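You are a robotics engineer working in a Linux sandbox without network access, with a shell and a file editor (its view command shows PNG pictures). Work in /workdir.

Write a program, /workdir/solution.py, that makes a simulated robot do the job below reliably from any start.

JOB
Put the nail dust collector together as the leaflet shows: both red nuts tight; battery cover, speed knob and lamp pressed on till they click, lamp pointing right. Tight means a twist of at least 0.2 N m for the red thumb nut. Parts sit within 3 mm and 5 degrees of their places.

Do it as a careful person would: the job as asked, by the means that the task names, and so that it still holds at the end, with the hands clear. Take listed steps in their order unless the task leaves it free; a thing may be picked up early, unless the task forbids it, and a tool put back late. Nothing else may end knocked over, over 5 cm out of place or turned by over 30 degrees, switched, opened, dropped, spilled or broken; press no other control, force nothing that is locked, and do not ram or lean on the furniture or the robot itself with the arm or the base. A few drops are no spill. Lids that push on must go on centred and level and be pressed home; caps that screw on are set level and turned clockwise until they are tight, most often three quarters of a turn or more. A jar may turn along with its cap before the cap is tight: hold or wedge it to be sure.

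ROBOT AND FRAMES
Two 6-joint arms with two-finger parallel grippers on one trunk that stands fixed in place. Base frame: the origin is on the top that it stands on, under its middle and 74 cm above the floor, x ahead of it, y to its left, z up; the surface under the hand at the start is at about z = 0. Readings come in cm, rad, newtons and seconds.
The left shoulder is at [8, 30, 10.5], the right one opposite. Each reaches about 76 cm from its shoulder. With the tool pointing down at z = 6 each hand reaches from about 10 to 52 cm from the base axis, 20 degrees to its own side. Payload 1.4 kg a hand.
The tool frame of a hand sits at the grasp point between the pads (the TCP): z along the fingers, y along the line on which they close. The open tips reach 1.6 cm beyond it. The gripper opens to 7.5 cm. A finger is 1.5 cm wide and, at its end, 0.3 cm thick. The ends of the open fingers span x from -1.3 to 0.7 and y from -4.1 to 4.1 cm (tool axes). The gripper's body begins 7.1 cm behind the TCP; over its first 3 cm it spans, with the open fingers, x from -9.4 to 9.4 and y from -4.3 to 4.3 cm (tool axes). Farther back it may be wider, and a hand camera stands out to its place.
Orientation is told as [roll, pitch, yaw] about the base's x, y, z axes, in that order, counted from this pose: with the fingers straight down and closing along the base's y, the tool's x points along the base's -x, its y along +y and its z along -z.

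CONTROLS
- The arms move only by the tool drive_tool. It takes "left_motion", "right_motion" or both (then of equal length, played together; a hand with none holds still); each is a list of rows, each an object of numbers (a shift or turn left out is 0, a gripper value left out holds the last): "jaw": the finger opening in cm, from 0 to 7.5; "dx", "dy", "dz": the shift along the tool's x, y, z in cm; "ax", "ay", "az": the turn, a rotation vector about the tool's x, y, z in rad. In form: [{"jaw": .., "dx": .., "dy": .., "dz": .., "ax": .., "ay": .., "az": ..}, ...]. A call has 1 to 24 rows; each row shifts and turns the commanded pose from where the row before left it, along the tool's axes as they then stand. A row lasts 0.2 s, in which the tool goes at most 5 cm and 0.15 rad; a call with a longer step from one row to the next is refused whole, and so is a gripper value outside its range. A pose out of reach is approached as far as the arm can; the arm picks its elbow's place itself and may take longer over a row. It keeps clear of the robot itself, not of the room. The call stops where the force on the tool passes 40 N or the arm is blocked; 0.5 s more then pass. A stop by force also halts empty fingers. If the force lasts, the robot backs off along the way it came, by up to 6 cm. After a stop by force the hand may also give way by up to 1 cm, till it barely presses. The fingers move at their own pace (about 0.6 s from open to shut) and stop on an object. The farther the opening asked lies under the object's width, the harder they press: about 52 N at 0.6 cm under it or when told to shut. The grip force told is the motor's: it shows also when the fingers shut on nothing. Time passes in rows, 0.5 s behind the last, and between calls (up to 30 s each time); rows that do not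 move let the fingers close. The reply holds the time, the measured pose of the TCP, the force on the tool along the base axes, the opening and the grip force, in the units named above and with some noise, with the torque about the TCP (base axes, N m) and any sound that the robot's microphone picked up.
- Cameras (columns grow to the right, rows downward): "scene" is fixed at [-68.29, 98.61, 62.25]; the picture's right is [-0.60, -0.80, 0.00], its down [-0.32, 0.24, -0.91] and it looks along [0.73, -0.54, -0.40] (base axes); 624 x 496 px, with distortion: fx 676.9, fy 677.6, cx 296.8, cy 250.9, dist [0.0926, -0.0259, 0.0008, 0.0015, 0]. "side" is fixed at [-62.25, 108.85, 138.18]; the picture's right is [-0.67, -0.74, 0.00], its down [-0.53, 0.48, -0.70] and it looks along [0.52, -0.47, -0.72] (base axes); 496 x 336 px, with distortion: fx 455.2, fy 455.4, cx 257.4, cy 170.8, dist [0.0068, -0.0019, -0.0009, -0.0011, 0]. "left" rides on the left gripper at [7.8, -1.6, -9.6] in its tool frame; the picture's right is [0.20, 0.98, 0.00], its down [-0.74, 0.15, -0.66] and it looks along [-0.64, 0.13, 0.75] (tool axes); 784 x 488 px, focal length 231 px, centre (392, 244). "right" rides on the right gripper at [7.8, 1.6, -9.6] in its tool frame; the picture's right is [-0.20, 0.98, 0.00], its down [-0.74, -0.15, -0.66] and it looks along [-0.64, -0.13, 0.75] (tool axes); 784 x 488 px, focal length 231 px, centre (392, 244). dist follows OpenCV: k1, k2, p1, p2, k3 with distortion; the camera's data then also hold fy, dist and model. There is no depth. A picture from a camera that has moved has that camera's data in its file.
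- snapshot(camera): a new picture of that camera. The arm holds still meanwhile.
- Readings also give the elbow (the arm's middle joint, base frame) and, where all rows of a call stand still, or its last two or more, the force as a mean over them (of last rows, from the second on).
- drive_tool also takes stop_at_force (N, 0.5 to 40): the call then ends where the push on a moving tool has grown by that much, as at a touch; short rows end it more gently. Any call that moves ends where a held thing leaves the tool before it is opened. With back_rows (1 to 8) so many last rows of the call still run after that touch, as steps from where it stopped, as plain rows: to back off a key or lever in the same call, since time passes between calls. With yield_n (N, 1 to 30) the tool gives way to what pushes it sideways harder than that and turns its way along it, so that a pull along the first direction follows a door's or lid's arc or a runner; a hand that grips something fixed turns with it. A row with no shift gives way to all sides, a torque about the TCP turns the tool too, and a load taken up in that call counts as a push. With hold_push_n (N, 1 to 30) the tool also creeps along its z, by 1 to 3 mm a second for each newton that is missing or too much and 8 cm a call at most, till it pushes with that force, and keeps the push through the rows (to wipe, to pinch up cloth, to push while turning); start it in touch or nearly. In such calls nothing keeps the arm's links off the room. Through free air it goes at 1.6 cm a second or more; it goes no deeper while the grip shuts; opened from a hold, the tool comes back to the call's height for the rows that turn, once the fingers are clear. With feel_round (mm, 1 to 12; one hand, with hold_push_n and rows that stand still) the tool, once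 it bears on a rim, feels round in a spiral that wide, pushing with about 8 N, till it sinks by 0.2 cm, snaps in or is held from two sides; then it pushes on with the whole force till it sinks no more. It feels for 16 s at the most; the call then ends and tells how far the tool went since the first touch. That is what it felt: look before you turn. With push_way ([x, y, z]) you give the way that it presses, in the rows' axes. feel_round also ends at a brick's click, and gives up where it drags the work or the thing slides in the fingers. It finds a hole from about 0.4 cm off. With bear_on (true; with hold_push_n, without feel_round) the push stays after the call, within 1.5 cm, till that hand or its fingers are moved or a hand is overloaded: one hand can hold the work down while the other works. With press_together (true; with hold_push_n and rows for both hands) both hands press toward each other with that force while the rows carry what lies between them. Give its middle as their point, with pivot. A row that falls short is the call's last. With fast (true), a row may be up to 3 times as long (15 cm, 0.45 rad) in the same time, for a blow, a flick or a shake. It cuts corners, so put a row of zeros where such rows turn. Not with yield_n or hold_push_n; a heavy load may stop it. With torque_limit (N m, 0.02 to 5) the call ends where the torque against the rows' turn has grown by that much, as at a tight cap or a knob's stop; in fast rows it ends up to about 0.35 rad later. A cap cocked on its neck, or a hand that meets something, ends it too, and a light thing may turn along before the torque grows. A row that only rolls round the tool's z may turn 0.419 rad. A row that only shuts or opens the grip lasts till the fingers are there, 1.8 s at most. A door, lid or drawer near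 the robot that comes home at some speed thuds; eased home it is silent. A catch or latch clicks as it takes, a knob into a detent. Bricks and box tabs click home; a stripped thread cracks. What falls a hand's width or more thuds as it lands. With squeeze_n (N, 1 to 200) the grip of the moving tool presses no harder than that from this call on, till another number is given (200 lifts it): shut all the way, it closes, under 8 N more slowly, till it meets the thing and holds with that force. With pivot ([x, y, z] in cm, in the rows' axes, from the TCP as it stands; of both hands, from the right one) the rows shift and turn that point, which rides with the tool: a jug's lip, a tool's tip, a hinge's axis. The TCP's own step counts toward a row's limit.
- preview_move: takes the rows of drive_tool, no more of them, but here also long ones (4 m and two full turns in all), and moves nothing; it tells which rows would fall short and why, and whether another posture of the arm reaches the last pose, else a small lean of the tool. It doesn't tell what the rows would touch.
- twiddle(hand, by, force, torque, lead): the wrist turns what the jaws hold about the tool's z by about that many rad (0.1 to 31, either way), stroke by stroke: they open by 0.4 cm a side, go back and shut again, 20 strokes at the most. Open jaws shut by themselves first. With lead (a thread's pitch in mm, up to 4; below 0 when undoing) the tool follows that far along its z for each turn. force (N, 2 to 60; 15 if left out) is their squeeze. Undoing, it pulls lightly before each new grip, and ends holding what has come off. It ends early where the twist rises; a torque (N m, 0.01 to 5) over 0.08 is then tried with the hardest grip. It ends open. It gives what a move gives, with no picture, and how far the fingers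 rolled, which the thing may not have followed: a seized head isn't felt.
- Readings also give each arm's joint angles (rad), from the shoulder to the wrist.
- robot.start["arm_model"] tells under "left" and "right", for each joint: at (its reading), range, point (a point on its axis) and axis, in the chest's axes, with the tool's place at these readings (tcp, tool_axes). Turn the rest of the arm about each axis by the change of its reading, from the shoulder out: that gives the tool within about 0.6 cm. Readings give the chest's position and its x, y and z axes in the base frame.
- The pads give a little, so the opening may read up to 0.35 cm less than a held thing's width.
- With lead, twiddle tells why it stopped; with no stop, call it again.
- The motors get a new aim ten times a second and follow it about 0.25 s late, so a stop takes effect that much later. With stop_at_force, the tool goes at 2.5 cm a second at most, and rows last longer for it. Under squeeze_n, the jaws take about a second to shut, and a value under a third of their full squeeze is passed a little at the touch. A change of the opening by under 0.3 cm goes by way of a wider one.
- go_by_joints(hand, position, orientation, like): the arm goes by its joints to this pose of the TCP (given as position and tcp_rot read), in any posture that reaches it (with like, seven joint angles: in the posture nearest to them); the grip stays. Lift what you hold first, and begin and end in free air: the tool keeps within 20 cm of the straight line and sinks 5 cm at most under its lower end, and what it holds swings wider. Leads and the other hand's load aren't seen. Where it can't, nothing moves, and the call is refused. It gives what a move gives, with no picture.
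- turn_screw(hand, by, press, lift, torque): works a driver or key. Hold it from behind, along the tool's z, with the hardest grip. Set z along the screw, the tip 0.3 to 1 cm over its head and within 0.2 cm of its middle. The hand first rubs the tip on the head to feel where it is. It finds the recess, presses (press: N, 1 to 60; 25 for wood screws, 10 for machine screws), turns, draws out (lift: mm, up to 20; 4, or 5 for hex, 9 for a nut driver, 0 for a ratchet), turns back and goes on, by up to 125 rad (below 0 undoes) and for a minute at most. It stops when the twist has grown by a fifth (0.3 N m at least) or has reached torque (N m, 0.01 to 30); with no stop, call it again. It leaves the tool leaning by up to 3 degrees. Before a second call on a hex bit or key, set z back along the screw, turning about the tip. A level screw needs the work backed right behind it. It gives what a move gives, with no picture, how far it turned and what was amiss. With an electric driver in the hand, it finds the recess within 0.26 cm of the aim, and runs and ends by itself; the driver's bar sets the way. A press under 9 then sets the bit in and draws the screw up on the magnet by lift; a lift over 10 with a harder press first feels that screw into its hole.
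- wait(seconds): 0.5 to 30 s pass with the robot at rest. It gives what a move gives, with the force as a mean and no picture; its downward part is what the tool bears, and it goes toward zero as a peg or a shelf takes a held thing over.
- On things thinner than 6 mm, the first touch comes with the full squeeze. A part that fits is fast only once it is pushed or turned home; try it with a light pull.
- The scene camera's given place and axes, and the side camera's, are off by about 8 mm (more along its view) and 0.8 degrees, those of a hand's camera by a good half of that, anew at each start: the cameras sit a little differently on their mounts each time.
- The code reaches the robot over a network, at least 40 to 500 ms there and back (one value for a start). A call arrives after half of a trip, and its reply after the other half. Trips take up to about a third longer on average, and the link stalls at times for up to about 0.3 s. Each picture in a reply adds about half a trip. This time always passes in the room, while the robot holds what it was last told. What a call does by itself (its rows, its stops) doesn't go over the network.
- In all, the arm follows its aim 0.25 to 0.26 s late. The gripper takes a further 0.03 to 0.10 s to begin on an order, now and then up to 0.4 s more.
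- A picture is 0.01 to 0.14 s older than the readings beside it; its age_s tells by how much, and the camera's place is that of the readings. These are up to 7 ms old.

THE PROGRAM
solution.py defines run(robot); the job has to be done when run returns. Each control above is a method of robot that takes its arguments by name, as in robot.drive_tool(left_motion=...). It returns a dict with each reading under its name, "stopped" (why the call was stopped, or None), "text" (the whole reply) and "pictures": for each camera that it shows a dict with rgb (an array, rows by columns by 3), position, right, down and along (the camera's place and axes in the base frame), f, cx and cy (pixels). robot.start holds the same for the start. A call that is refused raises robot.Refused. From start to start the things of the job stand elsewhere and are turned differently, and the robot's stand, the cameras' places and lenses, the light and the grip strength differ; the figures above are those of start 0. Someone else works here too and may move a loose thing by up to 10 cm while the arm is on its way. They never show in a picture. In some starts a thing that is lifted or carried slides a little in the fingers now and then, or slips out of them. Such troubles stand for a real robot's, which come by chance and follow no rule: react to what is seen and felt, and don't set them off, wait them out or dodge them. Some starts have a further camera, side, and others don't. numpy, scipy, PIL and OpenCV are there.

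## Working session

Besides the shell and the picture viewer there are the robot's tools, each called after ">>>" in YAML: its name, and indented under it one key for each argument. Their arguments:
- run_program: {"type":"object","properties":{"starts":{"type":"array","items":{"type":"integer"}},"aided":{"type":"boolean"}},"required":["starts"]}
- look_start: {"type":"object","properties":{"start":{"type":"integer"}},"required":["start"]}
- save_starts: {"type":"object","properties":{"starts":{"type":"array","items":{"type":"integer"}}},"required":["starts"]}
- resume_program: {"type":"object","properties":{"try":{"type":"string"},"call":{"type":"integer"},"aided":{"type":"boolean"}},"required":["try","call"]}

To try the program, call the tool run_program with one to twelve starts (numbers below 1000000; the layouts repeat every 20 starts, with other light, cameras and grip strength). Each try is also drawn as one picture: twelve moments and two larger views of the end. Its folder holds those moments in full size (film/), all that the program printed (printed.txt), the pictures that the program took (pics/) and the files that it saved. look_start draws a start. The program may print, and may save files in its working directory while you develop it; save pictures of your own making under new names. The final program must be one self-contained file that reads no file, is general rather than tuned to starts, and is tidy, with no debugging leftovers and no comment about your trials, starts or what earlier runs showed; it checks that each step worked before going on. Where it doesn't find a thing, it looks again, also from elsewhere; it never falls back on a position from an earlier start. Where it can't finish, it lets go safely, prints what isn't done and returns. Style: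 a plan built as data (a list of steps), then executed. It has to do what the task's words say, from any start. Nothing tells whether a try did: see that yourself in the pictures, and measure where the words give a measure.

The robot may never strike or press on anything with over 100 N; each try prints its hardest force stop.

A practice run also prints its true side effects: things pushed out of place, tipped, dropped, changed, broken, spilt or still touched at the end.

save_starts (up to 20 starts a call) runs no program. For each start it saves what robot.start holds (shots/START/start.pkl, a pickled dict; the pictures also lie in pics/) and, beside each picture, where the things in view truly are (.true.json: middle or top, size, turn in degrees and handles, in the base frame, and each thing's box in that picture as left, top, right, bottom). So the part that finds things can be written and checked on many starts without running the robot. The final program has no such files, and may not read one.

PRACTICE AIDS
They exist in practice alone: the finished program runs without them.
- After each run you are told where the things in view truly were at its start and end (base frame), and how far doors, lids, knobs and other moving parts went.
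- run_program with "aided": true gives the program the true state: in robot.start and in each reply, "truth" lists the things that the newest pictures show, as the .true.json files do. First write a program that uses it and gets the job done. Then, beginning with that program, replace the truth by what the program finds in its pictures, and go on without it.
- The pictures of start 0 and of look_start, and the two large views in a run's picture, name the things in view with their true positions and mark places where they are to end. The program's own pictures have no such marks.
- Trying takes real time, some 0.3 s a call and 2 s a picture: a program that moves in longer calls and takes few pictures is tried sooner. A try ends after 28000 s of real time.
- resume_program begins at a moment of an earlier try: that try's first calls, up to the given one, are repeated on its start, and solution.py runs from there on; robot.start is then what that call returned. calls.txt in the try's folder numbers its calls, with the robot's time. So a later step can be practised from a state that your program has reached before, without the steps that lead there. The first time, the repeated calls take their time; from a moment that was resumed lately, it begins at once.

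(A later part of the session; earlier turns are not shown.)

```bash
cd /workdir && cat src/h_parts.py src/i_planner.py
```

```text
# ---------------------------------------------------------------- the parts

TILTS = np.array([0, 7, 14, 21, 28, 34, 39, -8, -16, -24]) * DEG
ROLLS = np.array([0, 6, -6, 11, -11, 16, -16]) * DEG
HOVER = 1.2
WIDE, NARROW = 1.8, 0.9


@dataclass
class Grip:
    """The tool's pose on a part, the shift by which the hand comes and goes, and the width between the fingers."""
    pose: np.ndarray
    standoff: np.ndarray
    width: float

    @property
    def tilt(self):
        return np.arccos(min(-self.pose[Z, Z], 1))

    def opening(self, spare):
        return min(self.width + spare, MAX_JAW)

    def ways(self, poses, rolls=0.0):
        """Pairs of tool poses, on the part and at the standoff, with the hand leaning sideways by the rolls."""
        tool = shift(z=0.35 * self.width * np.sin(np.abs(rolls))) @ self.pose @ shift(z=1) @ turn(X, rolls) @ shift(z=-1)
        return np.stack([poses @ tool, poses @ self.standoff @ tool], -3)


def grips_on(shape, width, height, degrees=(0,)):
    """The grips with the tips at this height, closing at these angles from y, that keep the hand off the shape."""
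    grips, rise = [], shape.points[:, Z].max() - height + HOVER
    above = shape.points[shape.points[:, Z] > height + 4]
    for tilt, way in lattice(TILTS, np.radians(degrees)):
        pose = shift(z=height + 0.63 * abs(np.sin(tilt))) @ turn(Z, way) @ turn(Y, -tilt) @ DOWN @ shift(0.15, 0, -TIP)
        aside = -3.3 * np.sign(np.cos(way) - 0.9) * np.array([np.cos(way), np.sin(way)])
        if all((solid.distance(apply(inv(pose @ at), above), 1) > 0.12).all() for solid, at in hand_solids(width)):
            grips.append(Grip(pose, shift(*aside, 5 if np.cos(way) > 0.9 else 2.5) if len(above) else shift(z=rise), width))
    return grips


class Part(Thing):
    """A loose part: how it may be gripped and where it goes in the housing.

    It looks the same after a turn by `period`. It starts to engage `travel` above its seat,
    and it is in once it has sunk below `home`.
    """

    def __init__(self, name, shape, period, seat, travel, home, *holds):
        super().__init__(name, shape, period)
        self.seat, self.travel, self.home = shift(*seat), travel, home
        self.twins = turn(Z, np.arange(0, 2 * np.pi - 1e-6, period))
        self.grips = [grip for hold in holds for grip in grips_on(shape, *hold)]
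        self.grip = None


def make_parts():
    half, whole, ear_top = np.pi, 2 * np.pi, FLOOR + 2.4
    return [
        Part("filter", filter_shape(), half, (*WELL, LEDGE), DECK - LEDGE, 0.3, (1.0, 1.45), (4.86, 1.45, [90])),
        Part("grille", grille_shape(), half, (*WELL, REBATE), DECK - REBATE, 0.15, (0.82, 0.6), (3.88, 0.6, [90])),
        Part("fan", fan_shape(), half, (*WELL, FLOOR), STUD_TOP - FLOOR - 2.03, 0.2, (3.58, 2.7, range(0, 180, 15))),
        Part("battery cover", cover_shape(), half, (*BAY, DECK), 1.3, 0.5, (4.42, 0.55, [90])),
        Part("battery", battery_shape(), half, (*BAY, BAY_FLOOR), DECK - BAY_FLOOR, 0.3, (3.6, 1.3, [90]), (6.92, 1.3)),
        Part("brush", brush_shape(), ROUND, (*BRUSH_HOLE, DECK - 2.5), 2.5, 1.5, (3.58, 4.2)),
        Part("wrist rest", rest_shape(), half, (0, REST_PINS[0][1], DECK), 0.81, 0.25, (4.74, 0.8)),
        Part("speed knob", knob_shape(), ROUND, (*SHAFT, DECK), 1.0, 0.5, (2.6, 0.5)),
        Part("first nut", nut_shape(), ROUND, (*STUDS[0], ear_top), STUD_TOP - ear_top, 0.8, (2.52, 0.5)),
        Part("second nut", nut_shape(), ROUND, (*STUDS[1], ear_top), STUD_TOP - ear_top, 0.8, (2.52, 0.5)),
        Part("lamp", lamp_shape(), whole, (*LAMP_PIN, DECK), 1.0, 0.5, (2.22, 2.15, range(0, 360, 15))),
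    ]
# ---------------------------------------------------------------- planning

CRUISE = 14
DETOUR = 3


def raised(pose, height):
    return shift(z=height) @ pose


class Planner:
    """Chooses grips, places and routes that the arms can reach without touching anything."""

    def __init__(self, scene):
        self.scene = scene

    def room_at(self, points, but=(), limit=3):
        """Distance from each point to the mast and the known things, up to the limit."""
        flat = points.reshape(-1, 3)
        gaps = MAST.distance(flat, limit)
        for thing in self.scene.known(but):
            gaps = np.minimum(gaps, thing.shape.distance(apply(inv(thing.pose), flat), limit))
        return gaps.reshape(points.shape[:-1])

    def room(self, arm, joints, gap, but=(), loads=()):
        """For each posture, the least distance from the arm and its loads to anything else, the other arm being parked."""
        probes = [hand_probes(SIDES[arm.hand], gap)]
        for load in loads:
            points = apply(load.local, load.shape.outline)
            probes.append(np.c_[points, np.zeros(len(points))])
        probes = np.vstack(probes)
        hand, links = (apply(arm.model(joints, 0), probes[:, :3]), probes[:, 3]), arm.balls(joints, (1, 2, 3, 5))
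        gaps = [ball_gap(hand, arm.balls(joints, (0, 1)))]
        for centres, radii in (hand, links):
            free = np.minimum(self.room_at(centres, [*but, *loads], radii.max() + 3), centres[..., Z])
            gaps.append((np.minimum(free, WALL - centres[..., X]) - radii).min(-1))
            gaps += [ball_gap((centres, radii), other.balls(other.parked, LINK_BALLS))
                     for other in self.scene.arms if other is not arm]
        return np.min(gaps, 0)

    def route(self, arm, goal):
        """Postures from the arm's aim to the goal, raised and drawn in as needed, and a pace for each."""
        loads = [thing for thing in self.scene.known() if thing.carrier is arm]
        ends = np.array([arm.aim, goal])
        if leeway(goal) < 0:
            raise Trouble("a pose is out of the %s arm's reach" % arm.hand)
        line = np.linspace(*ends, int(abs(goal - arm.aim) @ [40, 30, 25, 10, 15, 12] / 2.5) + 2)
        from_end = np.arange(len(line)) * 0.4
        first, last = np.minimum(self.room(arm, ends, arm.gap, loads=loads) - 0.15, 0.25)
        needed = np.minimum(np.minimum(first + from_end, last + from_end[::-1]), 1.3)[:, None, None]
        for ups, backs in ((12, 1), (14, 6)):
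            grid = withdrawn(line[:, None, None], 1.8 * np.arange(ups)[:, None], 3.0 * np.arange(backs))
            possible = leeway(grid) > min(0.01, leeway(ends).min() - 1e-3)
            room, tolls = np.full((2,) + possible.shape, -9.0)
            room[possible] = np.concatenate([self.room(arm, some, arm.gap, loads=loads) for some in batches(grid[possible])])
            tolls[possible] = 0.3 * np.maximum(CRUISE - arm.motor_pose(grid[possible])[:, Z, 3], 0) + np.maximum(3 - room[possible], 0)
            cells = cheapest_way(room > needed, tolls)
            if cells is not None:
                return grid[cells], np.clip(room[cells] / 3, 0.35, 1)
        raise Trouble("no free way for the %s arm" % arm.hand)

    def crowding(self, arm, part, way, opening):
        """How tight it is for the hand on the way between two poses; infinite if it would touch."""
        ends = arm.joints_for(raised(way, np.array([0.3, 0])))
        if leeway(ends).min() < 0.015:
            return np.inf
        room = self.room(arm, np.linspace(*ends, 3), opening, [part]).min()
        return 0.3 / (room - 0.15) if room > 0.2 else np.inf

    def best_way(self, arm, part, ways, opening, tolls=0, bound=np.inf):
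        """The least cost under the bound among these pairs of tool poses, and which pair has it."""
        strains, best = strain(arm, ways) + tolls, (np.inf, 0)
        for k in np.argsort(strains, None):
            if strains.flat[k] + 0.2 >= min(best[0], bound):
                break
            index = np.unravel_index(k, strains.shape)
            best = min(best, (strains[index] + self.crowding(arm, part, ways[index], opening), k))
        return best[0], np.unravel_index(best[1], strains.shape)

    def placing(self, arm, part, poses, grip):
        """The cost of putting the part at the best of these poses with this grip, and that pose."""
        ways = grip.ways(poses)
        tolls = strain(arm, raised(ways[:, :1], part.travel + HOVER)) / 2 + 2 * grip.tilt + 1 / (MAX_JAW - grip.width)
        cost, index = self.best_way(arm, part, ways, grip.opening(NARROW), tolls)
        return cost, poses[index]

    def mountings(self, part, seat):
        """(cost, arm, grip) for each way to put the part on its seat, best first."""
        return sorted(((self.placing(arm, part, seat @ part.twins, grip)[0], arm, grip)
                       for arm in self.scene.arms for grip in part.grips), key=lambda option: option[0])

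    def picking(self, part, pose, options):
        """The best of these (toll, arm, grip) for a part at this pose: cost, arm, the grip as it then lies, and roll."""
        best = np.inf, None, None, 0
        rolls = ROLLS[:1] if isinstance(part.carrier, Thing) else ROLLS
        for toll, arm, grip in options:
            tolls = toll + 2 * grip.tilt + 12 * abs(rolls) + 1 / (MAX_JAW - grip.width)
            cost, (t, r) = self.best_way(arm, part, grip.ways(pose @ part.twins[:, None], rolls), grip.opening(WIDE), tolls, best[0])
            if cost < best[0]:
                best = cost, arm, replace(grip, pose=part.twins[t] @ grip.pose), rolls[r]
        return best

    def resting_place(self, arm, part, mountings):
        """A free place on the table for the held part, from where it can be taken with a grip that suits its seat."""
        poses = shift(*lattice(np.arange(16, 50, 3.0), np.arange(-42, 43, 3.0)).T)[:, None] @ turn(Z, np.arange(12) * np.pi / 6)
        room = self.room_at(apply(poses, part.shape.outline), [part], 7).min(-1)
        costs = strain(arm, part.grip.ways(poses)) + np.where(room > 1.5, 6 / np.maximum(room, 1), np.inf)
        poses, costs = poses[costs < np.inf], costs[costs < np.inf]
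        onward = [toll + strain(other, grip.ways(poses[:, None] @ part.twins[::len(part.twins) // 6 + 1])).min(1)
                  for toll, other, grip in mountings[:5]]
        best = np.inf, None
        for k in np.argsort(costs + np.min(onward, 0).clip(0, 20))[:30]:
            cost = costs[k] + self.placing(arm, part, poses[[k]], part.grip)[0] + min(self.picking(part, poses[k], mountings[:5])[0], 20)
            if cost < best[0]:
                best = cost, poses[k]
        if best[1] is None:
            raise Trouble("there is no place to put the %s down" % part.name)
        return best[1]

    def stroke(self, arm, part, axis):
        """The longest run of angles, in clockwise order, through which the hand can swing round a part on this axis."""
        grip = part.grips[0]
        x, y, _ = apply(inv(axis), arm.foot[None, :3, 3])[0]
        angles = np.arctan2(-y, -x) - np.arange(-23, 24) * 6 * DEG
        joints = [arm.joints_for(raised(tools, 0.3)) for tools in np.swapaxes(grip.ways(axis @ turn(Z, angles)), 0, 1)]
        free = leeway(np.array(joints)).min(0) > 0.04
        if free.any():
            free[free] = self.room(arm, joints[0][free], grip.opening(NARROW), [part]) > 0.6
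        return angles[free & (np.cumsum(~free) == np.bincount(np.cumsum(~free), free).argmax())]


def strain(arm, ways):
    """How awkward these runs of tool poses are for the joints; infinite if out of reach."""
    joints = arm.rough_joints_for(ways)
    spare = leeway(joints).min(-1) - 0.02
    stretch = np.maximum(0.8 - joints[..., 2].min(-1), 0)
    return np.where(spare > 0.01, 0.06 / np.maximum(spare, 0.01) + 0.1 * abs(joints[..., 0, 5]) + 2 * stretch, np.inf)


def ball_gap(some, others):
    """Least distance between two sets of balls, each given as (centres, radii)."""
    (a, a_radii), (b, b_radii) = some, others
    squares = (a * a).sum(-1)[..., None] + (b * b).sum(-1)[..., None, :] - 2 * a @ np.swapaxes(b, -1, -2)
    return (np.sqrt(abs(squares)) - a_radii[:, None] - b_radii).min((-1, -2))


def batches(items, size=300):
    return np.array_split(items, len(items) // size + 1)


def cheapest_way(free, tolls):
    """Free cells on the cheapest way along a grid's first axis, where each step ahead pays a toll; None if blocked."""
    cells = np.argwhere(free)
    if not (free[0, 0, 0] and free[-1, 0, 0]):
        return None
    a, b = KDTree(cells).query_pairs(1.5, output_type="ndarray").T
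    costs = norm(cells[a] - cells[b]) + (cells[a, 0] != cells[b, 0]) * np.maximum(tolls[free][a], tolls[free][b])
    _, previous = dijkstra(csr_matrix((costs, (a, b)), (len(cells),) * 2), False, 0, True)
    way = [np.searchsorted(cells[:, 0], len(free) - 1)]
    while way[-1] > 0:
        way.append(previous[way[-1]])
    return tuple(cells[way[::-1]].T) if way[-1] == 0 else None
```

```bash
cd /workdir && cat src/j_driver.py src/k_job.py src/l_plan.py
```

```text
# ---------------------------------------------------------------- moving

ROW_KEYS = ("dx", "dy", "dz", "ax", "ay", "az")
ROWS_PER_CALL = 24


class Driver:
    """Turns wished-for postures into calls to the robot and keeps the arms' readings current."""

    def __init__(self, robot, arms):
        self.robot, self.arms = robot, arms

    def call(self, control, **arguments):
        try:
            reply = getattr(self.robot, control)(**arguments)
        except self.robot.Refused as refusal:
            raise Trouble("%s was refused: %s" % (control, refusal)) from refusal
        for arm in self.arms:
            arm.note(reply)
        return reply

    def picture(self, arm):
        return View(arm, self.robot.snapshot(camera=arm.hand)["pictures"][arm.hand], self.arms)

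    def follow(self, ways, pace=1.0, jaw=None, still=0, **options):
        """Leads each arm from its aim through its postures, easing in and out; returns the last reply."""
        timed = {}
        for arm, postures in ways.items():
            knots = np.vstack([arm.aim, postures])
            if np.isnan(knots).any():
                raise Trouble("a pose is out of the %s arm's reach" % arm.hand)
            dense = np.vstack([knots[0], *np.linspace(knots[:-1], knots[1:], 11, axis=1)[:, 1:]])
            tools = arm.motor_pose(dense)
            steps = to_twist(inv(tools[:-1]) @ tools[1:])
            rows = np.max([norm(steps[:, :3]) / 4, norm(steps[:, 3:]) / 0.14, abs(np.diff(dense, axis=0)).max(1) / 0.16], 0)
            timed[arm] = dense, np.r_[0, np.cumsum(rows / np.repeat(pace * np.ones(len(knots) - 1), 10) + 1e-9)]
        count = int(np.ceil(max(clock[-1] for _, clock in timed.values())))
        shares = np.cumsum([0, 0.5] + [1] * (count - 1) + [0.5, 0.2] if count > 1 else [0, 1])
        motions, passed = {}, {}
        for arm, (dense, clock) in timed.items():
            passed[arm] = np.transpose([np.interp(shares / shares[-1] * clock[-1], clock, joint) for joint in dense.T])
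            tools = arm.motor_pose(passed[arm])
            motions[arm] = [dict(zip(ROW_KEYS, row)) for row in to_twist(inv(tools[:-1]) @ tools[1:]).tolist()] + [{}] * still
            if jaw is not None:
                motions[arm][0]["jaw"] = float(jaw)
        for first in range(0, len(shares) - 1 + still, ROWS_PER_CALL):
            for arm in ways:
                for arm.aim in passed[arm][first:first + ROWS_PER_CALL + 1]:
                    arm.pass_through(np.clip(arm.passed, arm.aim - STICKING, arm.aim + STICKING))
            reply = self.call("drive_tool", **options,
                              **{arm.hand + "_motion": rows[first:first + ROWS_PER_CALL] for arm, rows in motions.items()})
            if reply["stopped"]:
                for arm in ways:
                    arm.aim = arm.joints
                break
        return reply

    def move(self, ways, **options):
        """The same through free air, where any stop is trouble."""
        reply = self.follow(ways, **options)
        for arm in ways:
            arm.aim = np.clip(arm.aim, arm.joints - 2 * STICKING, arm.joints + 2 * STICKING)
        if reply["stopped"]:
            raise Trouble(reply["stopped"])
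        return reply

    @staticmethod
    def line(arm, tool):
        """Postures along the straight line from the arm's aim to this true pose."""
        start = arm.tool_at(arm.aim)
        return arm.joints_for(start @ from_twist(np.linspace(0, 1, 7)[1:, None] * to_twist(inv(start) @ tool)))

    def glide(self, arm, tool, pace=0.4, **options):
        return self.move({arm: self.line(arm, tool)}, pace=pace, **options)

    def settle(self, arm, tool, tolerance, tries=6):
        """Corrects for the joints' friction till the fingertips lie where this pose puts them."""
        wanted = arm.joints_for(tool)
        for _ in range(tries):
            if norm((arm.pose - tool)[:3] @ [0, 0, TIP, 1] * [1, 1, 0.7]) < tolerance:
                break
            aim = arm.aim + 0.8 * (wanted - arm.joints)
            self.move({arm: np.clip(aim, wanted - 1.5 * STICKING, wanted + 1.5 * STICKING)})
# ---------------------------------------------------------------- the job

SURVEY = ([(0, 30, 29, 0.3, 0, 0), (-1.1, 22, 26, 0.15, 0, 0)]
          + [(swing, 20, 31, 0.4, -0.55, 1.57) for swing in (-1.3, -0.65, 0, 0.65, 1.3)]
          + [(1.1, 22, 26, 0.15, 0, 0)]
          + [(swing, 34, 31, 0.42, 0.55, -1.57) for swing in (1.4, 0.8, 0.2, -0.4, -1.0)])


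MAX_LEAD = np.array([0.35, 0.35, 1.5 * DEG])
LIGHT_SQUEEZE, FULL_SQUEEZE = 20, 200
SNUG, TIGHT = 0.14, 0.38
MAX_TURNS = 10


class Missing(Trouble):
    """A thing does not show where it should be."""

    def __init__(self, thing):
        super().__init__("the %s does not show where it should be" % thing.name)
        self.thing = thing


class Job:
    """The skills that the plan's steps are made of."""

    def __init__(self, robot):
        self.arms = [Arm(hand, robot.start) for hand in SIDES]
        self.housing, self.leaflet = Thing("housing", housing_shape()), Thing("leaflet", leaflet_shape())
        self.parts = {part.name: part for part in make_parts()}
        self.scene = Scene(self.arms, [self.housing, self.leaflet, *self.parts.values()])
        self.planner, self.driver = Planner(self.scene), Driver(robot, self.arms)

    # Looking

    def survey(self):
        self.driver.move({arm: posture(arm.aim[0], 34, 29, 0.35, *arm.aim[4:]) for arm in self.arms})
        views = []
        for stop in SURVEY:
            self.driver.move({arm: posture(*stop) for arm in self.arms}, still=1)
            views += [self.driver.picture(arm) for arm in self.arms]
        for arm in self.arms:
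            calibrate_mount([view for view in views if view.arm is arm])
        self.scene.calibrate(views)
        for things in ([self.housing], [self.leaflet], self.parts.values()):
            self.find(things, views)
            for view in views:
                self.scene.observe(view, self.scene.known())
        self.driver.move({arm: arm.parked for arm in self.arms})

    def find(self, things, views, area=TABLE):
        chart = Chart(views, [(thing.shape, thing.pose) for thing in self.scene.known(things)], area)
        for thing in things:
            thing.local, rated = None, []
            doubt = FLAT + (thing is self.leaflet) * spread([2, 0, 0], 0)
            free = (pose for _, pose in chart.candidates(thing.shape, np.eye(4), thing.period)
                    if self.planner.room_at(apply(pose, thing.shape.spots), [thing]).min() > 0)
            for pose in itertools.islice(free, 3):
                self.scene.put(thing, pose, doubt)
                rated.append((self.scene.rate(thing, views), pose))
            rating, pose = max(rated, key=lambda pair: pair[0], default=(0, None))
            thing.local = pose if rating > 0.3 else None

    def look(self, arm, *wanted, others=()):
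        """Takes a picture in which the wanted things have to show."""
        view = self.driver.picture(arm)
        missing = self.scene.observe(view, [*wanted, *others])
        arm.nudge, arm.nudged_at = view.nudge, view.joints
        for thing in wanted:
            if thing in missing:
                raise Missing(thing)
        return view

    def look_around(self, arm, *wanted):
        loose = [thing for thing in self.scene.known([self.leaflet, *wanted]) if thing.carrier in (None, arm)]
        return self.look(arm, *wanted, others=loose)

    # Moving

    def travel(self, arm, joints, short=0):
        """Moves an arm to a posture, or to so many cm short of it, with the other arm out of the way."""
        for other in self.arms:
            if other is not arm and joints is not arm.parked:
                self.park(other)
        postures, paces = self.planner.route(arm, joints)
        far = norm(arm.motor_pose(postures)[:, :3, 3] - arm.motor_pose(joints)[:3, 3]) >= short
        if far[1:].any():
            end = np.flatnonzero(far)[-1] + 1
            self.driver.move({arm: postures[:end]}, pace=paces[:end])

    def park(self, arm):
        if norm(arm.joints - arm.parked) > 0.05:
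            self.travel(arm, arm.parked)

    def jaws(self, arm, opening, **options):
        self.driver.call("drive_tool", **{arm.hand + "_motion": [{"jaw": float(opening)}]}, **options)

    # Handling

    def check_grip(self, arm, part):
        if not -0.5 < arm.gap - part.grip.width < 0.35:
            raise Trouble("the %s is not in the fingers" % part.name)

    def reach(self, arm, part, grip, roll=0.0):
        """Brings the open fingers round a part."""
        part.grip = grip
        self.travel(arm, arm.joints_for(grip.ways(part.pose, roll)[1]), short=8)
        self.jaws(arm, grip.opening(WIDE))
        self.look_around(arm)
        self.travel(arm, arm.joints_for(grip.ways(part.pose, roll)[1]))
        self.scene.unsettle(part, FLAT / 50)
        self.look_around(arm, part)
        self.driver.glide(arm, raised(grip.ways(part.pose, roll)[0], 0.1))
        self.look_around(arm)
        self.driver.settle(arm, grip.ways(part.pose, roll)[0], 0.1)

    def clasp(self, arm, part, squeeze=FULL_SQUEEZE):
        self.jaws(arm, 0, squeeze_n=squeeze)
        self.check_grip(arm, part)

    def pick(self, arm, part, grip, roll):
        self.reach(arm, part, grip, roll)
        self.jaws(arm, 0, squeeze_n=FULL_SQUEEZE)
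        aligned = grip.ways(part.pose, roll)[0] @ inv(grip.pose)
        self.scene.put(part, aligned, spread([0.15, 0.15, 0.06], 1.2) + LOOSE * abs(roll) / 0.2, arm)
        self.driver.glide(arm, raised(arm.pose, 2))
        self.check_grip(arm, part)
        self.look(arm, part)

    def let_go(self, arm, part):
        self.driver.follow({arm: arm.joints})
        self.jaws(arm, part.grip.opening(NARROW))
        self.driver.glide(arm, part.pose @ part.grip.standoff @ inv(part.pose) @ arm.pose)

    def set_down(self, arm, part, pose):
        self.travel(arm, arm.joints_for(raised(pose, HOVER) @ inv(part.local)))
        self.look_around(arm, part)
        self.driver.follow({arm: self.driver.line(arm, raised(pose, -0.35) @ inv(part.local))}, pace=0.1)
        self.scene.put(part, pose, FLAT / 2)
        self.let_go(arm, part)
        self.look_around(arm, part)

    def fetch(self, part):
        """Gets the part into a hand that can mount it, if need be by way of the table; returns its place in the housing."""
        mountings = self.planner.mountings(part, self.housing.pose @ part.seat)
        detour = mountings[0][0] + DETOUR
        for _ in range(3):
            if part.carrier not in self.arms:
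                _, arm, grip, roll = self.planner.picking(part, part.pose, [(min(cost, detour), *how) for cost, *how in mountings])
                if arm is None:
                    raise Trouble("the %s or its seat is out of reach" % part.name)
                DEV(self, part, "PICK", arm.hand, grip.tilt / DEG, roll / DEG, grip.width)
                self.pick(arm, part, grip, roll)
            arm, part.grip = part.carrier, replace(part.grip, pose=inv(part.local))
            cost, pose = self.planner.placing(arm, part, self.housing.pose @ part.seat @ part.twins, part.grip)
            if cost < detour + 1.5:
                return inv(self.housing.pose) @ pose
            self.set_down(arm, part, self.planner.resting_place(arm, part, mountings))
        raise Trouble("no grip on the %s suits its seat" % part.name)

    def insert(self, arm, part, place):
        """Lowers the part into its place; where it lands on a rim, it is lifted and tried at the likeliest spot left."""
        spots = lattice(*[np.linspace(-0.4, 0.4, 21)] * 2)
        chances = (1 + (norm(spots) / 0.18) ** 2) ** -2
        lead = np.zeros(3)

        def at(level):
            x, y, yaw = np.r_[spots[chances.argmax()], 0] + lead
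            return arm.joints_for(self.housing.pose @ shift(x, y, level) @ place @ turn(Z, yaw) @ inv(part.local))

        def offset():
            pose = inv(self.housing.pose) @ part.pose
            return np.r_[(pose - place)[:3, 3], to_twist(inv(place) @ pose)[5]]

        self.travel(arm, at(part.travel + HOVER), short=8)
        self.look(arm, self.housing, part)
        self.travel(arm, at(part.travel + HOVER))
        self.look(arm, self.housing, part)
        lift = []
        for _ in range(45):
            before = offset()[Z]
            engaged = before < part.travel - 0.4
            self.driver.follow({arm: lift + [at(before - 0.55 - 0.15 * engaged)]}, pace=0.1)
            self.check_grip(arm, part)
            blocked, lift = offset()[Z] > before - 0.12, []
            if blocked:
                self.scene.unsettle(self.housing, FLAT / 400)
                self.scene.unsettle(part, spread([0.02, 0.02, 0.01], 0.3))
                self.look(arm, others=[self.housing, part])
            x, y, height, yaw = offset()
            DEV(self, part, "ins", offset() / [1, 1, 1, DEG], spots[chances.argmax()], lead / [1, 1, DEG], blocked)
            if blocked and height < part.home:
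                return
            if blocked or not engaged:
                lead = np.clip(lead + 0.55 * (np.r_[spots[chances.argmax()], 0] - [x, y, yaw]), -MAX_LEAD, MAX_LEAD)
            if blocked:
                chances *= 1 - 0.8 * np.exp(-(norm(spots - [x, y]) / 0.07) ** 2)
                lift = [at(height + 0.45)]
        raise Trouble("the %s does not go in" % part.name)

    def push(self, arm, part, force):
        lever = (inv(arm.pose) @ part.pose)[:3, 3]
        return self.driver.follow({arm: arm.joints + windup(arm.joints, lever, force)}, pace=0.2)

    # The kinds of step

    def place(self, part):
        place = self.fetch(part)
        arm = part.carrier
        self.insert(arm, part, place)
        self.scene.put(part, part.pose, spread(0.12, 1), self.housing)
        self.let_go(arm, part)
        self.look(arm, self.housing, part)
        DEV(self, part, "PLACED", off(self, part) / _U)

    def press(self, part):
        options = [(4 * grip.tilt, arm, grip) for arm in self.arms for grip in part.grips]
        _, arm, grip, _ = self.planner.picking(part, part.pose, options)
        if arm is None:
            raise Trouble("the %s is out of reach" % part.name)
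        self.reach(arm, part, grip)
        self.clasp(arm, part)
        for force in range(8, 40, 5):
            reply = self.push(arm, part, force)
            DEV(self, part, "push", force)
            if "click" in reply["text"]:
                break
        self.let_go(arm, part)
        self.scene.unsettle(part, spread([0.05, 0.05, 0.2], 1))
        self.look(arm, self.housing, part)
        DEV(self, part, "PRESSED", off(self, part) / _U)

    def tighten(self, part):
        """Runs a nut down in strokes with a light grip, then tightens it bit by bit with the full grip."""
        def tools(angles, level):
            return self.housing.pose @ part.seat @ shift(z=level) @ turn(Z, angles) @ grip.pose

        arm, angles = max(((arm, self.planner.stroke(arm, part, self.housing.pose @ part.seat)) for arm in self.arms),
                          key=lambda option: len(option[1]))
        if len(angles) < 4:
            raise Trouble("there is no room to turn the %s" % part.name)
        DEV(self, part, "stroke", arm.hand, angles[[0, -1]] / DEG)
        grip = part.grip = part.grips[0]
        now, snug = angles.mean(), False
        self.travel(arm, arm.joints_for(grip.standoff @ tools(now, 0.8)))
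        self.jaws(arm, grip.opening(WIDE))
        self.look(arm, self.housing, part)
        self.driver.glide(arm, tools(now, 0.3))
        for stroke in range(int(MAX_TURNS * 2 * np.pi / np.ptp(angles))):
            self.jaws(arm, grip.opening(NARROW))
            self.driver.move({arm: arm.joints_for(tools(np.linspace(now, angles[0], 12), 0.25))})
            if stroke % 3 == 0:
                self.scene.unsettle(self.housing, FLAT / 100)
                self.look(arm, others=[self.housing])
            self.driver.settle(arm, tools(angles[0], 0.25), 0.17)
            self.clasp(arm, part, FULL_SQUEEZE if snug else LIGHT_SQUEEZE)
            for piece in np.array_split(arm.joints_for(tools(angles[1:], 0.1)), len(angles) - 1 if snug else 1):
                self.driver.follow({arm: piece})
                if snug and arm.torque[Z] > TIGHT:
                    self.scene.put(part, self.housing.pose @ part.seat, spread(0.05, 1), self.housing)
                    return self.let_go(arm, part)
            snug, now = arm.torque[Z] > SNUG, angles[-1]
            DEV(self, part, "stroke", stroke, arm.torque, snug)
        raise Trouble("the %s does not get tight" % part.name)


# ---------------------------------------------------------------- the plan

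PLAN = [
    (Job.place, "fan"),
    (Job.place, "first nut"),
    (Job.tighten, "first nut"),
    (Job.place, "second nut"),
    (Job.tighten, "second nut"),
    (Job.place, "filter"),
    (Job.place, "grille"),
    (Job.place, "battery"),
    (Job.place, "battery cover"),
    (Job.press, "battery cover"),
    (Job.place, "speed knob"),
    (Job.press, "speed knob"),
    (Job.place, "wrist rest"),
    (Job.place, "lamp"),
    (Job.press, "lamp"),
    (Job.place, "brush"),
]
```

```bash
cd /workdir && cat src/g_finder.py dev_rec.py x12.py p.sh lk.py ed.py all7.sh t7.py
```

```text
# ---------------------------------------------------------------- finding things

WALL = 72
TABLE = ((1, -85), (WALL + 2, 75))


class Chart:
    """Pictures laid over one another on level planes, where a thing's outline and colour can be sought."""

    CELL = 0.4

    def __init__(self, views, bodies, area=TABLE):
        self.views = [(view, inv(view.camera)) for view in views]
        self.bodies, self.layers, self.shares = bodies, {}, {}
        self.grid = np.stack(np.meshgrid(*[np.arange(*ends, self.CELL) for ends in zip(*area)], [0], indexing="ij"),
                             -1)[:, :, 0].astype(np.float32)

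    def share(self, z):
        """How much each picture counts at each cell, by how well it shows it."""
        level = 3 * (z // 3) + 2.9
        if level not in self.shares:
            coarse = cv2.resize(self.grid, None, fx=0.25, fy=0.25) + [0, 0, level]
            weights = []
            for view, into in self.views:
                points = apply(into, coarse.reshape(-1, 3))
                sharpness = max(inv(into)[Z, 3] - level, 0) / np.maximum(norm(points), 25) ** 3
                weights.append((sharpness * ~view.hides(points, self.bodies)).reshape(coarse.shape[:2]))
            self.shares[level] = np.float32(weights / (np.sum(weights, 0) + 4e-5))
        return self.shares[level]

    def layer(self, z, colour=None):
        """Edge directions at this height, or the likeness to a colour."""
        if (z, colour) not in self.layers:
            total = np.zeros(self.grid.shape[:2] + (1 if colour else 2,), np.float32)
            for (view, into), share in zip(self.views, self.share(z)):
                pixels = view.project(cv2.transform(self.grid, (into @ shift(z=z))[:3]))
                found = (likeness(colour, sample(view.rgb, pixels), view.table_tone)[..., None] if colour
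                         else edge_field(sample(view.tones(), pixels), 0.8, 0.04))
                total += found * cv2.resize(share, total.shape[1::-1])[..., None]
            self.layers[z, colour] = total
        return self.layers[z, colour]

    def stamp(self, images, points, weights):
        """Weighted mean of the images, each read at its point's offset from every cell."""
        total = np.zeros(self.grid.shape[:2], np.float32)
        for image, cells, weight in zip(images, np.round(points[:, :2] / self.CELL).astype(int), weights / sum(weights)):
            source, target = (tuple(slice(max(s * c, 0), max(n + min(s * c, 0), 0)) for c, n in zip(cells, total.shape))
                              for s in (1, -1))
            total[target] += np.float32(weight) * image[source]
        return total

    def candidates(self, shape, stance, period):
        """Yields (score, pose) for a shape that rests in this stance, best first."""
        random = np.random.default_rng(0)
        index = shape.facing(apply(inv(stance), [[0, 0, 1000]])[0])
        index = index[abs(shape.tangents[index] @ stance[Z, :3]) < 0.5]
        index = random.choice(index, 100, p=shape.weights[index] / shape.weights[index].sum())
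        heights = [np.round(apply(stance, points)[:, Z] * 2) / 2 for points in (shape.points[index], shape.spots)]
        bearings = np.arange(12) * np.pi / 6
        edges = {z: np.maximum(np.tensordot(np.float32([np.cos(bearings), np.sin(bearings)]), self.layer(z), (0, 2)), 0)
                 for z in set(heights[0])}
        tints = [self.layer(z, shape.colour)[..., 0] for z in heights[1]]
        best, best_yaw = np.zeros((2,) + self.grid.shape[:2])
        for yaw in np.arange(0, period + 1e-6, 0.7 / norm(apply(stance, shape.points)[:, :2]).max()):
            pose = turn(Z, yaw) @ stance
            dx, dy, _ = pose[:3, :3] @ shape.tangents[index].T
            ways = np.round(np.arctan2(-dy, dx) * 12 / np.pi).astype(int) % 12
            score = self.stamp([edges[z][way] for z, way in zip(heights[0], ways)], apply(pose, shape.points[index]),
                               np.ones(len(index)))
            score *= self.stamp(tints, apply(pose, shape.spots), np.ones(len(tints)))
            best_yaw[score > best] = yaw
            best = np.maximum(best, score)
        while best.max() > 0.03:
            cell = np.unravel_index(best.argmax(), best.shape)
            yield best[cell], shift(*self.grid[cell]) @ turn(Z, best_yaw[cell]) @ stance
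            best[norm(self.grid - self.grid[cell]) < 2] = 0




import pickle as _pk, time as _tm, traceback as _tb, os as _os, sys as _sys, types as _ty
cv2.setNumThreads(1)
np.set_printoptions(precision=2,suppress=True,linewidth=220,floatmode='fixed',sign=' ')
_U=np.array([1,1,1,DEG,DEG,DEG])
class _P(_pk.Pickler):
    def persistent_id(s,o):
        if isinstance(o,Rec): return 'robot'
        if isinstance(o,(type,_ty.FunctionType)) and o.__module__==Rec.__module__ and globals().get(o.__name__) is o: return o.__name__
class _L(_pk.Unpickler):
    def persistent_load(s,k): return s.robot if k=='robot' else globals()[k]
def save_state(job,name):
    with open(name+'.pkl','wb') as f: _P(f).dump(job)
    print('STATE',name,'call',job.driver.robot.n)
def load_state(path,robot):
    l=_L(open(path,'rb'));l.robot=robot;job=l.load()
    for p in make_parts():
        q=job.parts[p.name];q.__dict__={**p.__dict__,**{k:v for k,v in q.__dict__.items() if k in('local','carrier','grip')}}
    for a in job.arms: a.__dict__.setdefault('parked',posture(SIDES[a.hand]*.9,22,27,.2,0,0))
    job.housing.shape=housing_shape()
    return job
class Rec:
    """dev wrapper: records calls"""
    def __init__(s,robot): s._r=robot; s.start=robot.start; s.Refused=robot.Refused; s.n=0; s.truth=None; s.f=open('log.pkl','wb'); _pk.dump(s.start,s.f)
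    def __getattr__(s,name):
        if name.startswith('_'): raise AttributeError(name)
        def f(**k):
            s.n+=1
            try: o=getattr(s._r,name)(**k)
            except s.Refused as e: _pk.dump((name,k,str(e)),s.f); print('REFUSED',e); raise
            _pk.dump((name,k,o),s.f);s.f.flush();s.truth=o.get('truth') or s.truth
            if name!='snapshot':
                h=k.get('hand') or ('left' if 'left_motion' in k else 'right')
                std=('_position:','_tcp_rot:','_force:','_ft_torque:','_finger_gap:','_joint angles:','_elbow:','chest ','joints allow')
                extra=[l for l in o['text'].split('\n') if not l.startswith('t:') and not any(x in l for x in std)]
                print(f"  #{s.n} t{o['t']} {h[0]}",np.array(o[h+'_position']),'F',o[h+'_force'],o[h+'_ft_torque'],'g',o[h+'_finger_gap'],o[h+'_gripper_force'],{a:b for a,b in k.items() if 'motion' not in a} or '',o['stopped'] or '',extra or '')
            return o
        return f
_look=Job.look
def _dev_look(s,arm,*a,**k):
    before={t:t.pose for t in s.scene.known()}
    pic=s.driver.picture
    keep=[]
    s.driver.picture=lambda arm:(keep.append(pic(arm)),keep[-1])[1]
    err=None
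    try: r=_look(s,arm,*a,**k)
    except Trouble as e: err=e
    finally: del s.driver.picture
    n=s.driver.robot.n;v=keep[-1]
    print(f' look #{n}','nudge',v.nudge/_U,'|'.join(f" {t.name.split()[-1]} {x.match:.2f}/{x.tint:.2f}/{x.length:.0f}"+(str(to_twist(inv(before[t])@t.pose)/_U) if t in before and t.local is not None and (t.carrier is arm or norm((before[t]-t.pose)[:3,3])>.05) else '') for t,x in s.scene.last.items() if x))
    with open('looks.pkl','ab') as f: _pk.dump(dict(n=n,f=v.focal,balls=v.balls,hand=arm.hand,camera=v.camera,tool=v.tool,joints=v.joints,play=v.play,gap=arm.gap,poses={t.name:t.pose for t in s.scene.known()},held=[t.name for t in s.scene.known() if t.carrier is arm],jpg=cv2.imencode('.png',v.rgb[:,:,::-1])[1],truth=s.driver.robot.truth),f)
    if err: raise err
    return r
Job.look=_dev_look
def true_rel(job,name):
    T=job.driver.robot.truth or []
    print('  TRUE',[(t['name'],t['centre'],t['yaw'],t['tilt'],t['foot_top_z'],{k:v for k,v in t.items() if k not in('name','centre','yaw','tilt','foot_top_z','size','box')} or '') for t in T if name.split()[-1] in t['name'] or 'housing' in t['name']])
def off(job,part):
    rel=inv(job.housing.pose@part.seat)@part.pose@part.twins
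    tw=to_twist(rel);return tw[norm(tw[:,3:]).argmin()]
def true_off(job,part):
    T=job.driver.robot.truth or []
    key={'battery':'battery pack'}.get(part.name,part.name.split()[-1])
    H=[t for t in T if 'housing' in t['name']];P=[t for t in T if key in t['name']]
    if not P or part.local is None: return ''
    p=min(P,key=lambda t:norm(np.array(t['centre'])-part.pose[:3,3]))
    if not H: return f"{p['centre']} tilt {p['tilt']}"
    h=H[0];d=turn(Z,-h['yaw']*DEG)[:2,:2]@(np.array(p['centre'])-h['centre'])[:2]-part.seat[:2,3]
    return f"T{d} z{p['foot_top_z'][0]-part.seat[2,3]:.2f} yaw{wrap(p['yaw']-h['yaw'],360):.0f} tilt{p['tilt']}"
def DEV(job,part,*a): print('   >',part.name,*a,true_off(job,part))
def run(robot):
    R=Rec(robot);job=load_state('/workdir/runs/008_start10/survey.pkl',R);R.n=41
    for a in job.arms: a.parked=posture(SIDES[a.hand] * 1.0, 21, 31, 0.4, 0, 0)
    job.driver.move({a:a.parked for a in job.arms})
    for k,(skill,name) in list(enumerate(PLAN))[5:]:
        print('=== STEP',k,skill.__name__,name,_tm.process_time());save_state(job,f's{k}')
        try: skill(job,job.parts[name])
        except Exception as e:
            _tb.print_exc(file=_sys.stdout);save_state(job,'fail');break
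    print(' '*2500)
#!/bin/bash
# p.sh run start
cat /workdir/runs/$(printf %03d $1)_start$2/printed.txt | sed -E "s/'(left|right)_mean[^']*'(, )?//g; s/'stops so far[^']*'(, )?//; s/\[\]//; s/ +/ /g" | cut -c1-${W:-260}
# usage: lk.py run start n[,n...] [zoom] [crop x0 y0 x1 y1]
from dev import *
def looks(run,start):
    f=open(f'/workdir/runs/{int(run):03d}_start{start}/looks.pkl','rb');L=[]
    while True:
        try:L.append(pickle.load(f))
        except EOFError: return L
def stream(run,start):
    f=open(f'/workdir/runs/{int(run):03d}_start{start}/log.pkl','rb');L=[]
    while True:
        try:L.append(pickle.load(f))
        except EOFError: return L
SH={p.name:p.shape for p in make_parts()};SH['housing']=housing_shape();SH['leaflet']=leaflet_shape()
def render(l,k=1,overlay=True,gamma=.75):
    im=cv2.imdecode(l['jpg'],1);im=(255*(im/255.)**gamma).astype(np.uint8)
    im=cv2.resize(im,None,fx=k,fy=k,interpolation=cv2.INTER_CUBIC);f=l.get('f',230.6)
    if overlay:
      for n,P in l['poses'].items():
        sh=SH[n];T=inv(l['camera'])@P;p=apply(T,sh.points[sh.facing(inv(T)[:3,3])]);p=p[p[:,2]>1]
        for m,Q in l['poses'].items():
            if m!=n and len(p):
                into=inv(Q)@l['camera'];p=p[~SH[m].hides(into[:3,3],apply(into,p))]
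        for u in p[:,:2]/p[:,2:]*f+[391.5,243.5]:
            if abs(u).max()<2000: cv2.circle(im,(int((u[0]+.5)*k),int((u[1]+.5)*k)),int(k>2),(0,255,0) if n not in l['held'] else (0,255,255),-1)
    return im[::-1,::-1].copy()
if __name__=='__main__':
    L={l['n']:l for l in looks(sys.argv[1],sys.argv[2])};ns=[int(x) for x in sys.argv[3].split(',')]
    k=float(sys.argv[4]) if len(sys.argv)>4 else 1;ims=[render(L[abs(n)],k,n>0) for n in ns]
    if len(sys.argv)>5:
        x0,y0,x1,y1=[int(float(x)*k) for x in sys.argv[5:9]];ims=[i[y0:y1,x0:x1] for i in ims]
    mont(ims,max(1,min(len(ims),1600//ims[0].shape[1])),'/workdir/v/a.png',labels=ns)
def sub(f,a,b):
    import glob
    f=glob.glob(f'/workdir/src/{f}_*.py')[0] if len(f)==1 else f
    s=open(f).read();assert s.count(a)==1,(f,a,s.count(a));open(f,'w').write(s.replace(a,b))
def cut(f,a,b,new):
    import glob
    f=glob.glob(f'/workdir/src/{f}_*.py')[0] if len(f)==1 else f
    s=open(f).read();i=s.index(a);j=s.index(b,i+1) if b else len(s);open(f,'w').write(s[:i]+new+s[j:])
export OMP_NUM_THREADS=1 OPENBLAS_NUM_THREADS=1
python t7.py 0 1 2 3 4 5 6 7 8 9 > /tmp/a.txt 2>&1 &
sleep 1; python t7.py 10 11 12 13 14 15 16 17 18 19 > /tmp/b.txt 2>&1; wait; cat /tmp/a.txt /tmp/b.txt
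from dev import *
def world(st):
    S=pickle.load(open(f'shots/{st}/start.pkl','rb'));it=[]
    for f in glob.glob(f'shots/{st}/pics/*.true.json'): it+=json.load(open(f))['things']
    arms=[Arm(h,S) for h in SIDES];parts=make_parts();H=Thing('housing',housing_shape());Lf=Thing('leaflet',leaflet_shape());sc=Scene(arms,[H,Lf]+parts);tr=truths(it)
    if st==0: tr.append(('knob',shift(30.1,5.4)))
    if st in(10,13,19): tr.append(('leaflet',shift(60,-22)@turn(Z,-np.pi/2)))
    for k,P in tr: sc.put([t for t in sc.things if t.name.split()[-1]==k and t.local is None][0],P,FLAT)
    for a in arms: a.joints=a.aim=a.parked
    return sc,arms,H,parts
ORDER=['fan','first nut','second nut','filter','grille','battery','battery cover','speed knob','wrist rest','lamp','brush']
if __name__=='__main__':
  for st in map(int,sys.argv[1:]):
    sc,arms,H,parts=world(st);pl=Planner(sc);out=[];t=time.time();parts={p.name:p for p in parts}
    def go(a,T):
        j=a.joints_for(T)
        for o in arms:
            if o is not a and o.aim is not o.parked: pl.route(o,o.parked);o.aim=o.joints=o.parked
        pl.route(a,j);a.joints=a.aim=j
    def jump(a,T): a.joints=a.aim=a.joints_for(T);assert leeway(a.joints)>0,'jump'
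    for n in ORDER:
        p=parts[n];seat=H.pose@p.seat;txt=n.split()[-1][:3]+' '
        try:
            M=pl.mountings(p,seat);best=M[0][0];O=[(min(c,best+DETOUR),a,g) for c,a,g in M]
            for k in range(3):
                c,a,g,r=pl.picking(p,p.pose,O);assert a,'nopick %.1f'%best;txt+=f"{a.hand[0]}{g.tilt/DEG:.0f}"+(f"/{r/DEG:.0f}" if r else '')+'L'*(g.width!=p.grips[0].width)+(f"w{np.arctan2(-g.pose[0,1],g.pose[1,1])/DEG:.0f}" if n=='lamp' else '')+(f"({c:.0f})" if c>6.5 else '')
                W=g.ways(p.pose,r);a.gap=g.opening(WIDE);go(a,W[1]);jump(a,W[0]);a.gap=g.width;jump(a,raised(a.pose,2));sc.put(p,a.pose@inv(g.pose),FLAT,a);p.grip=g
                c,P=pl.placing(a,p,seat@p.twins,g)
                if c<best+DETOUR+1: break
                P=pl.resting_place(a,p,M);go(a,raised(P,HOVER)@g.pose);sc.put(p,P,FLAT);a.gap=g.opening(NARROW);jump(a,g.ways(P)[1]);txt+='~'
            else: raise Trouble('loop')
            go(a,raised(P,p.travel+HOVER)@g.pose);jump(a,P@g.pose);txt+=f" {c:.1f}"
            sc.put(p,P,FLAT,H);a.gap=g.opening(NARROW);jump(a,g.ways(P)[1])
            if 'nut' in n: txt+=f" S{max(len(pl.stroke(a,p,seat)) for a in arms)*6-6}"
            if n[-4:] in('lamp','over','knob'): c,a,g,r=pl.picking(p,P,[(6*g.tilt,a,g) for _,a,g in M]);txt+=f" P{g.tilt/DEG:.0f}" if a else ' NOPRESS'
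        except (Trouble,AssertionError) as e:
            txt+=' !!'+str(e).upper();sc.put(p,seat,FLAT,H)
            for a in arms: a.joints=a.aim=a.parked
        out.append(txt)
    print(st,round(time.time()-t),'|'.join(out),flush=True)
```

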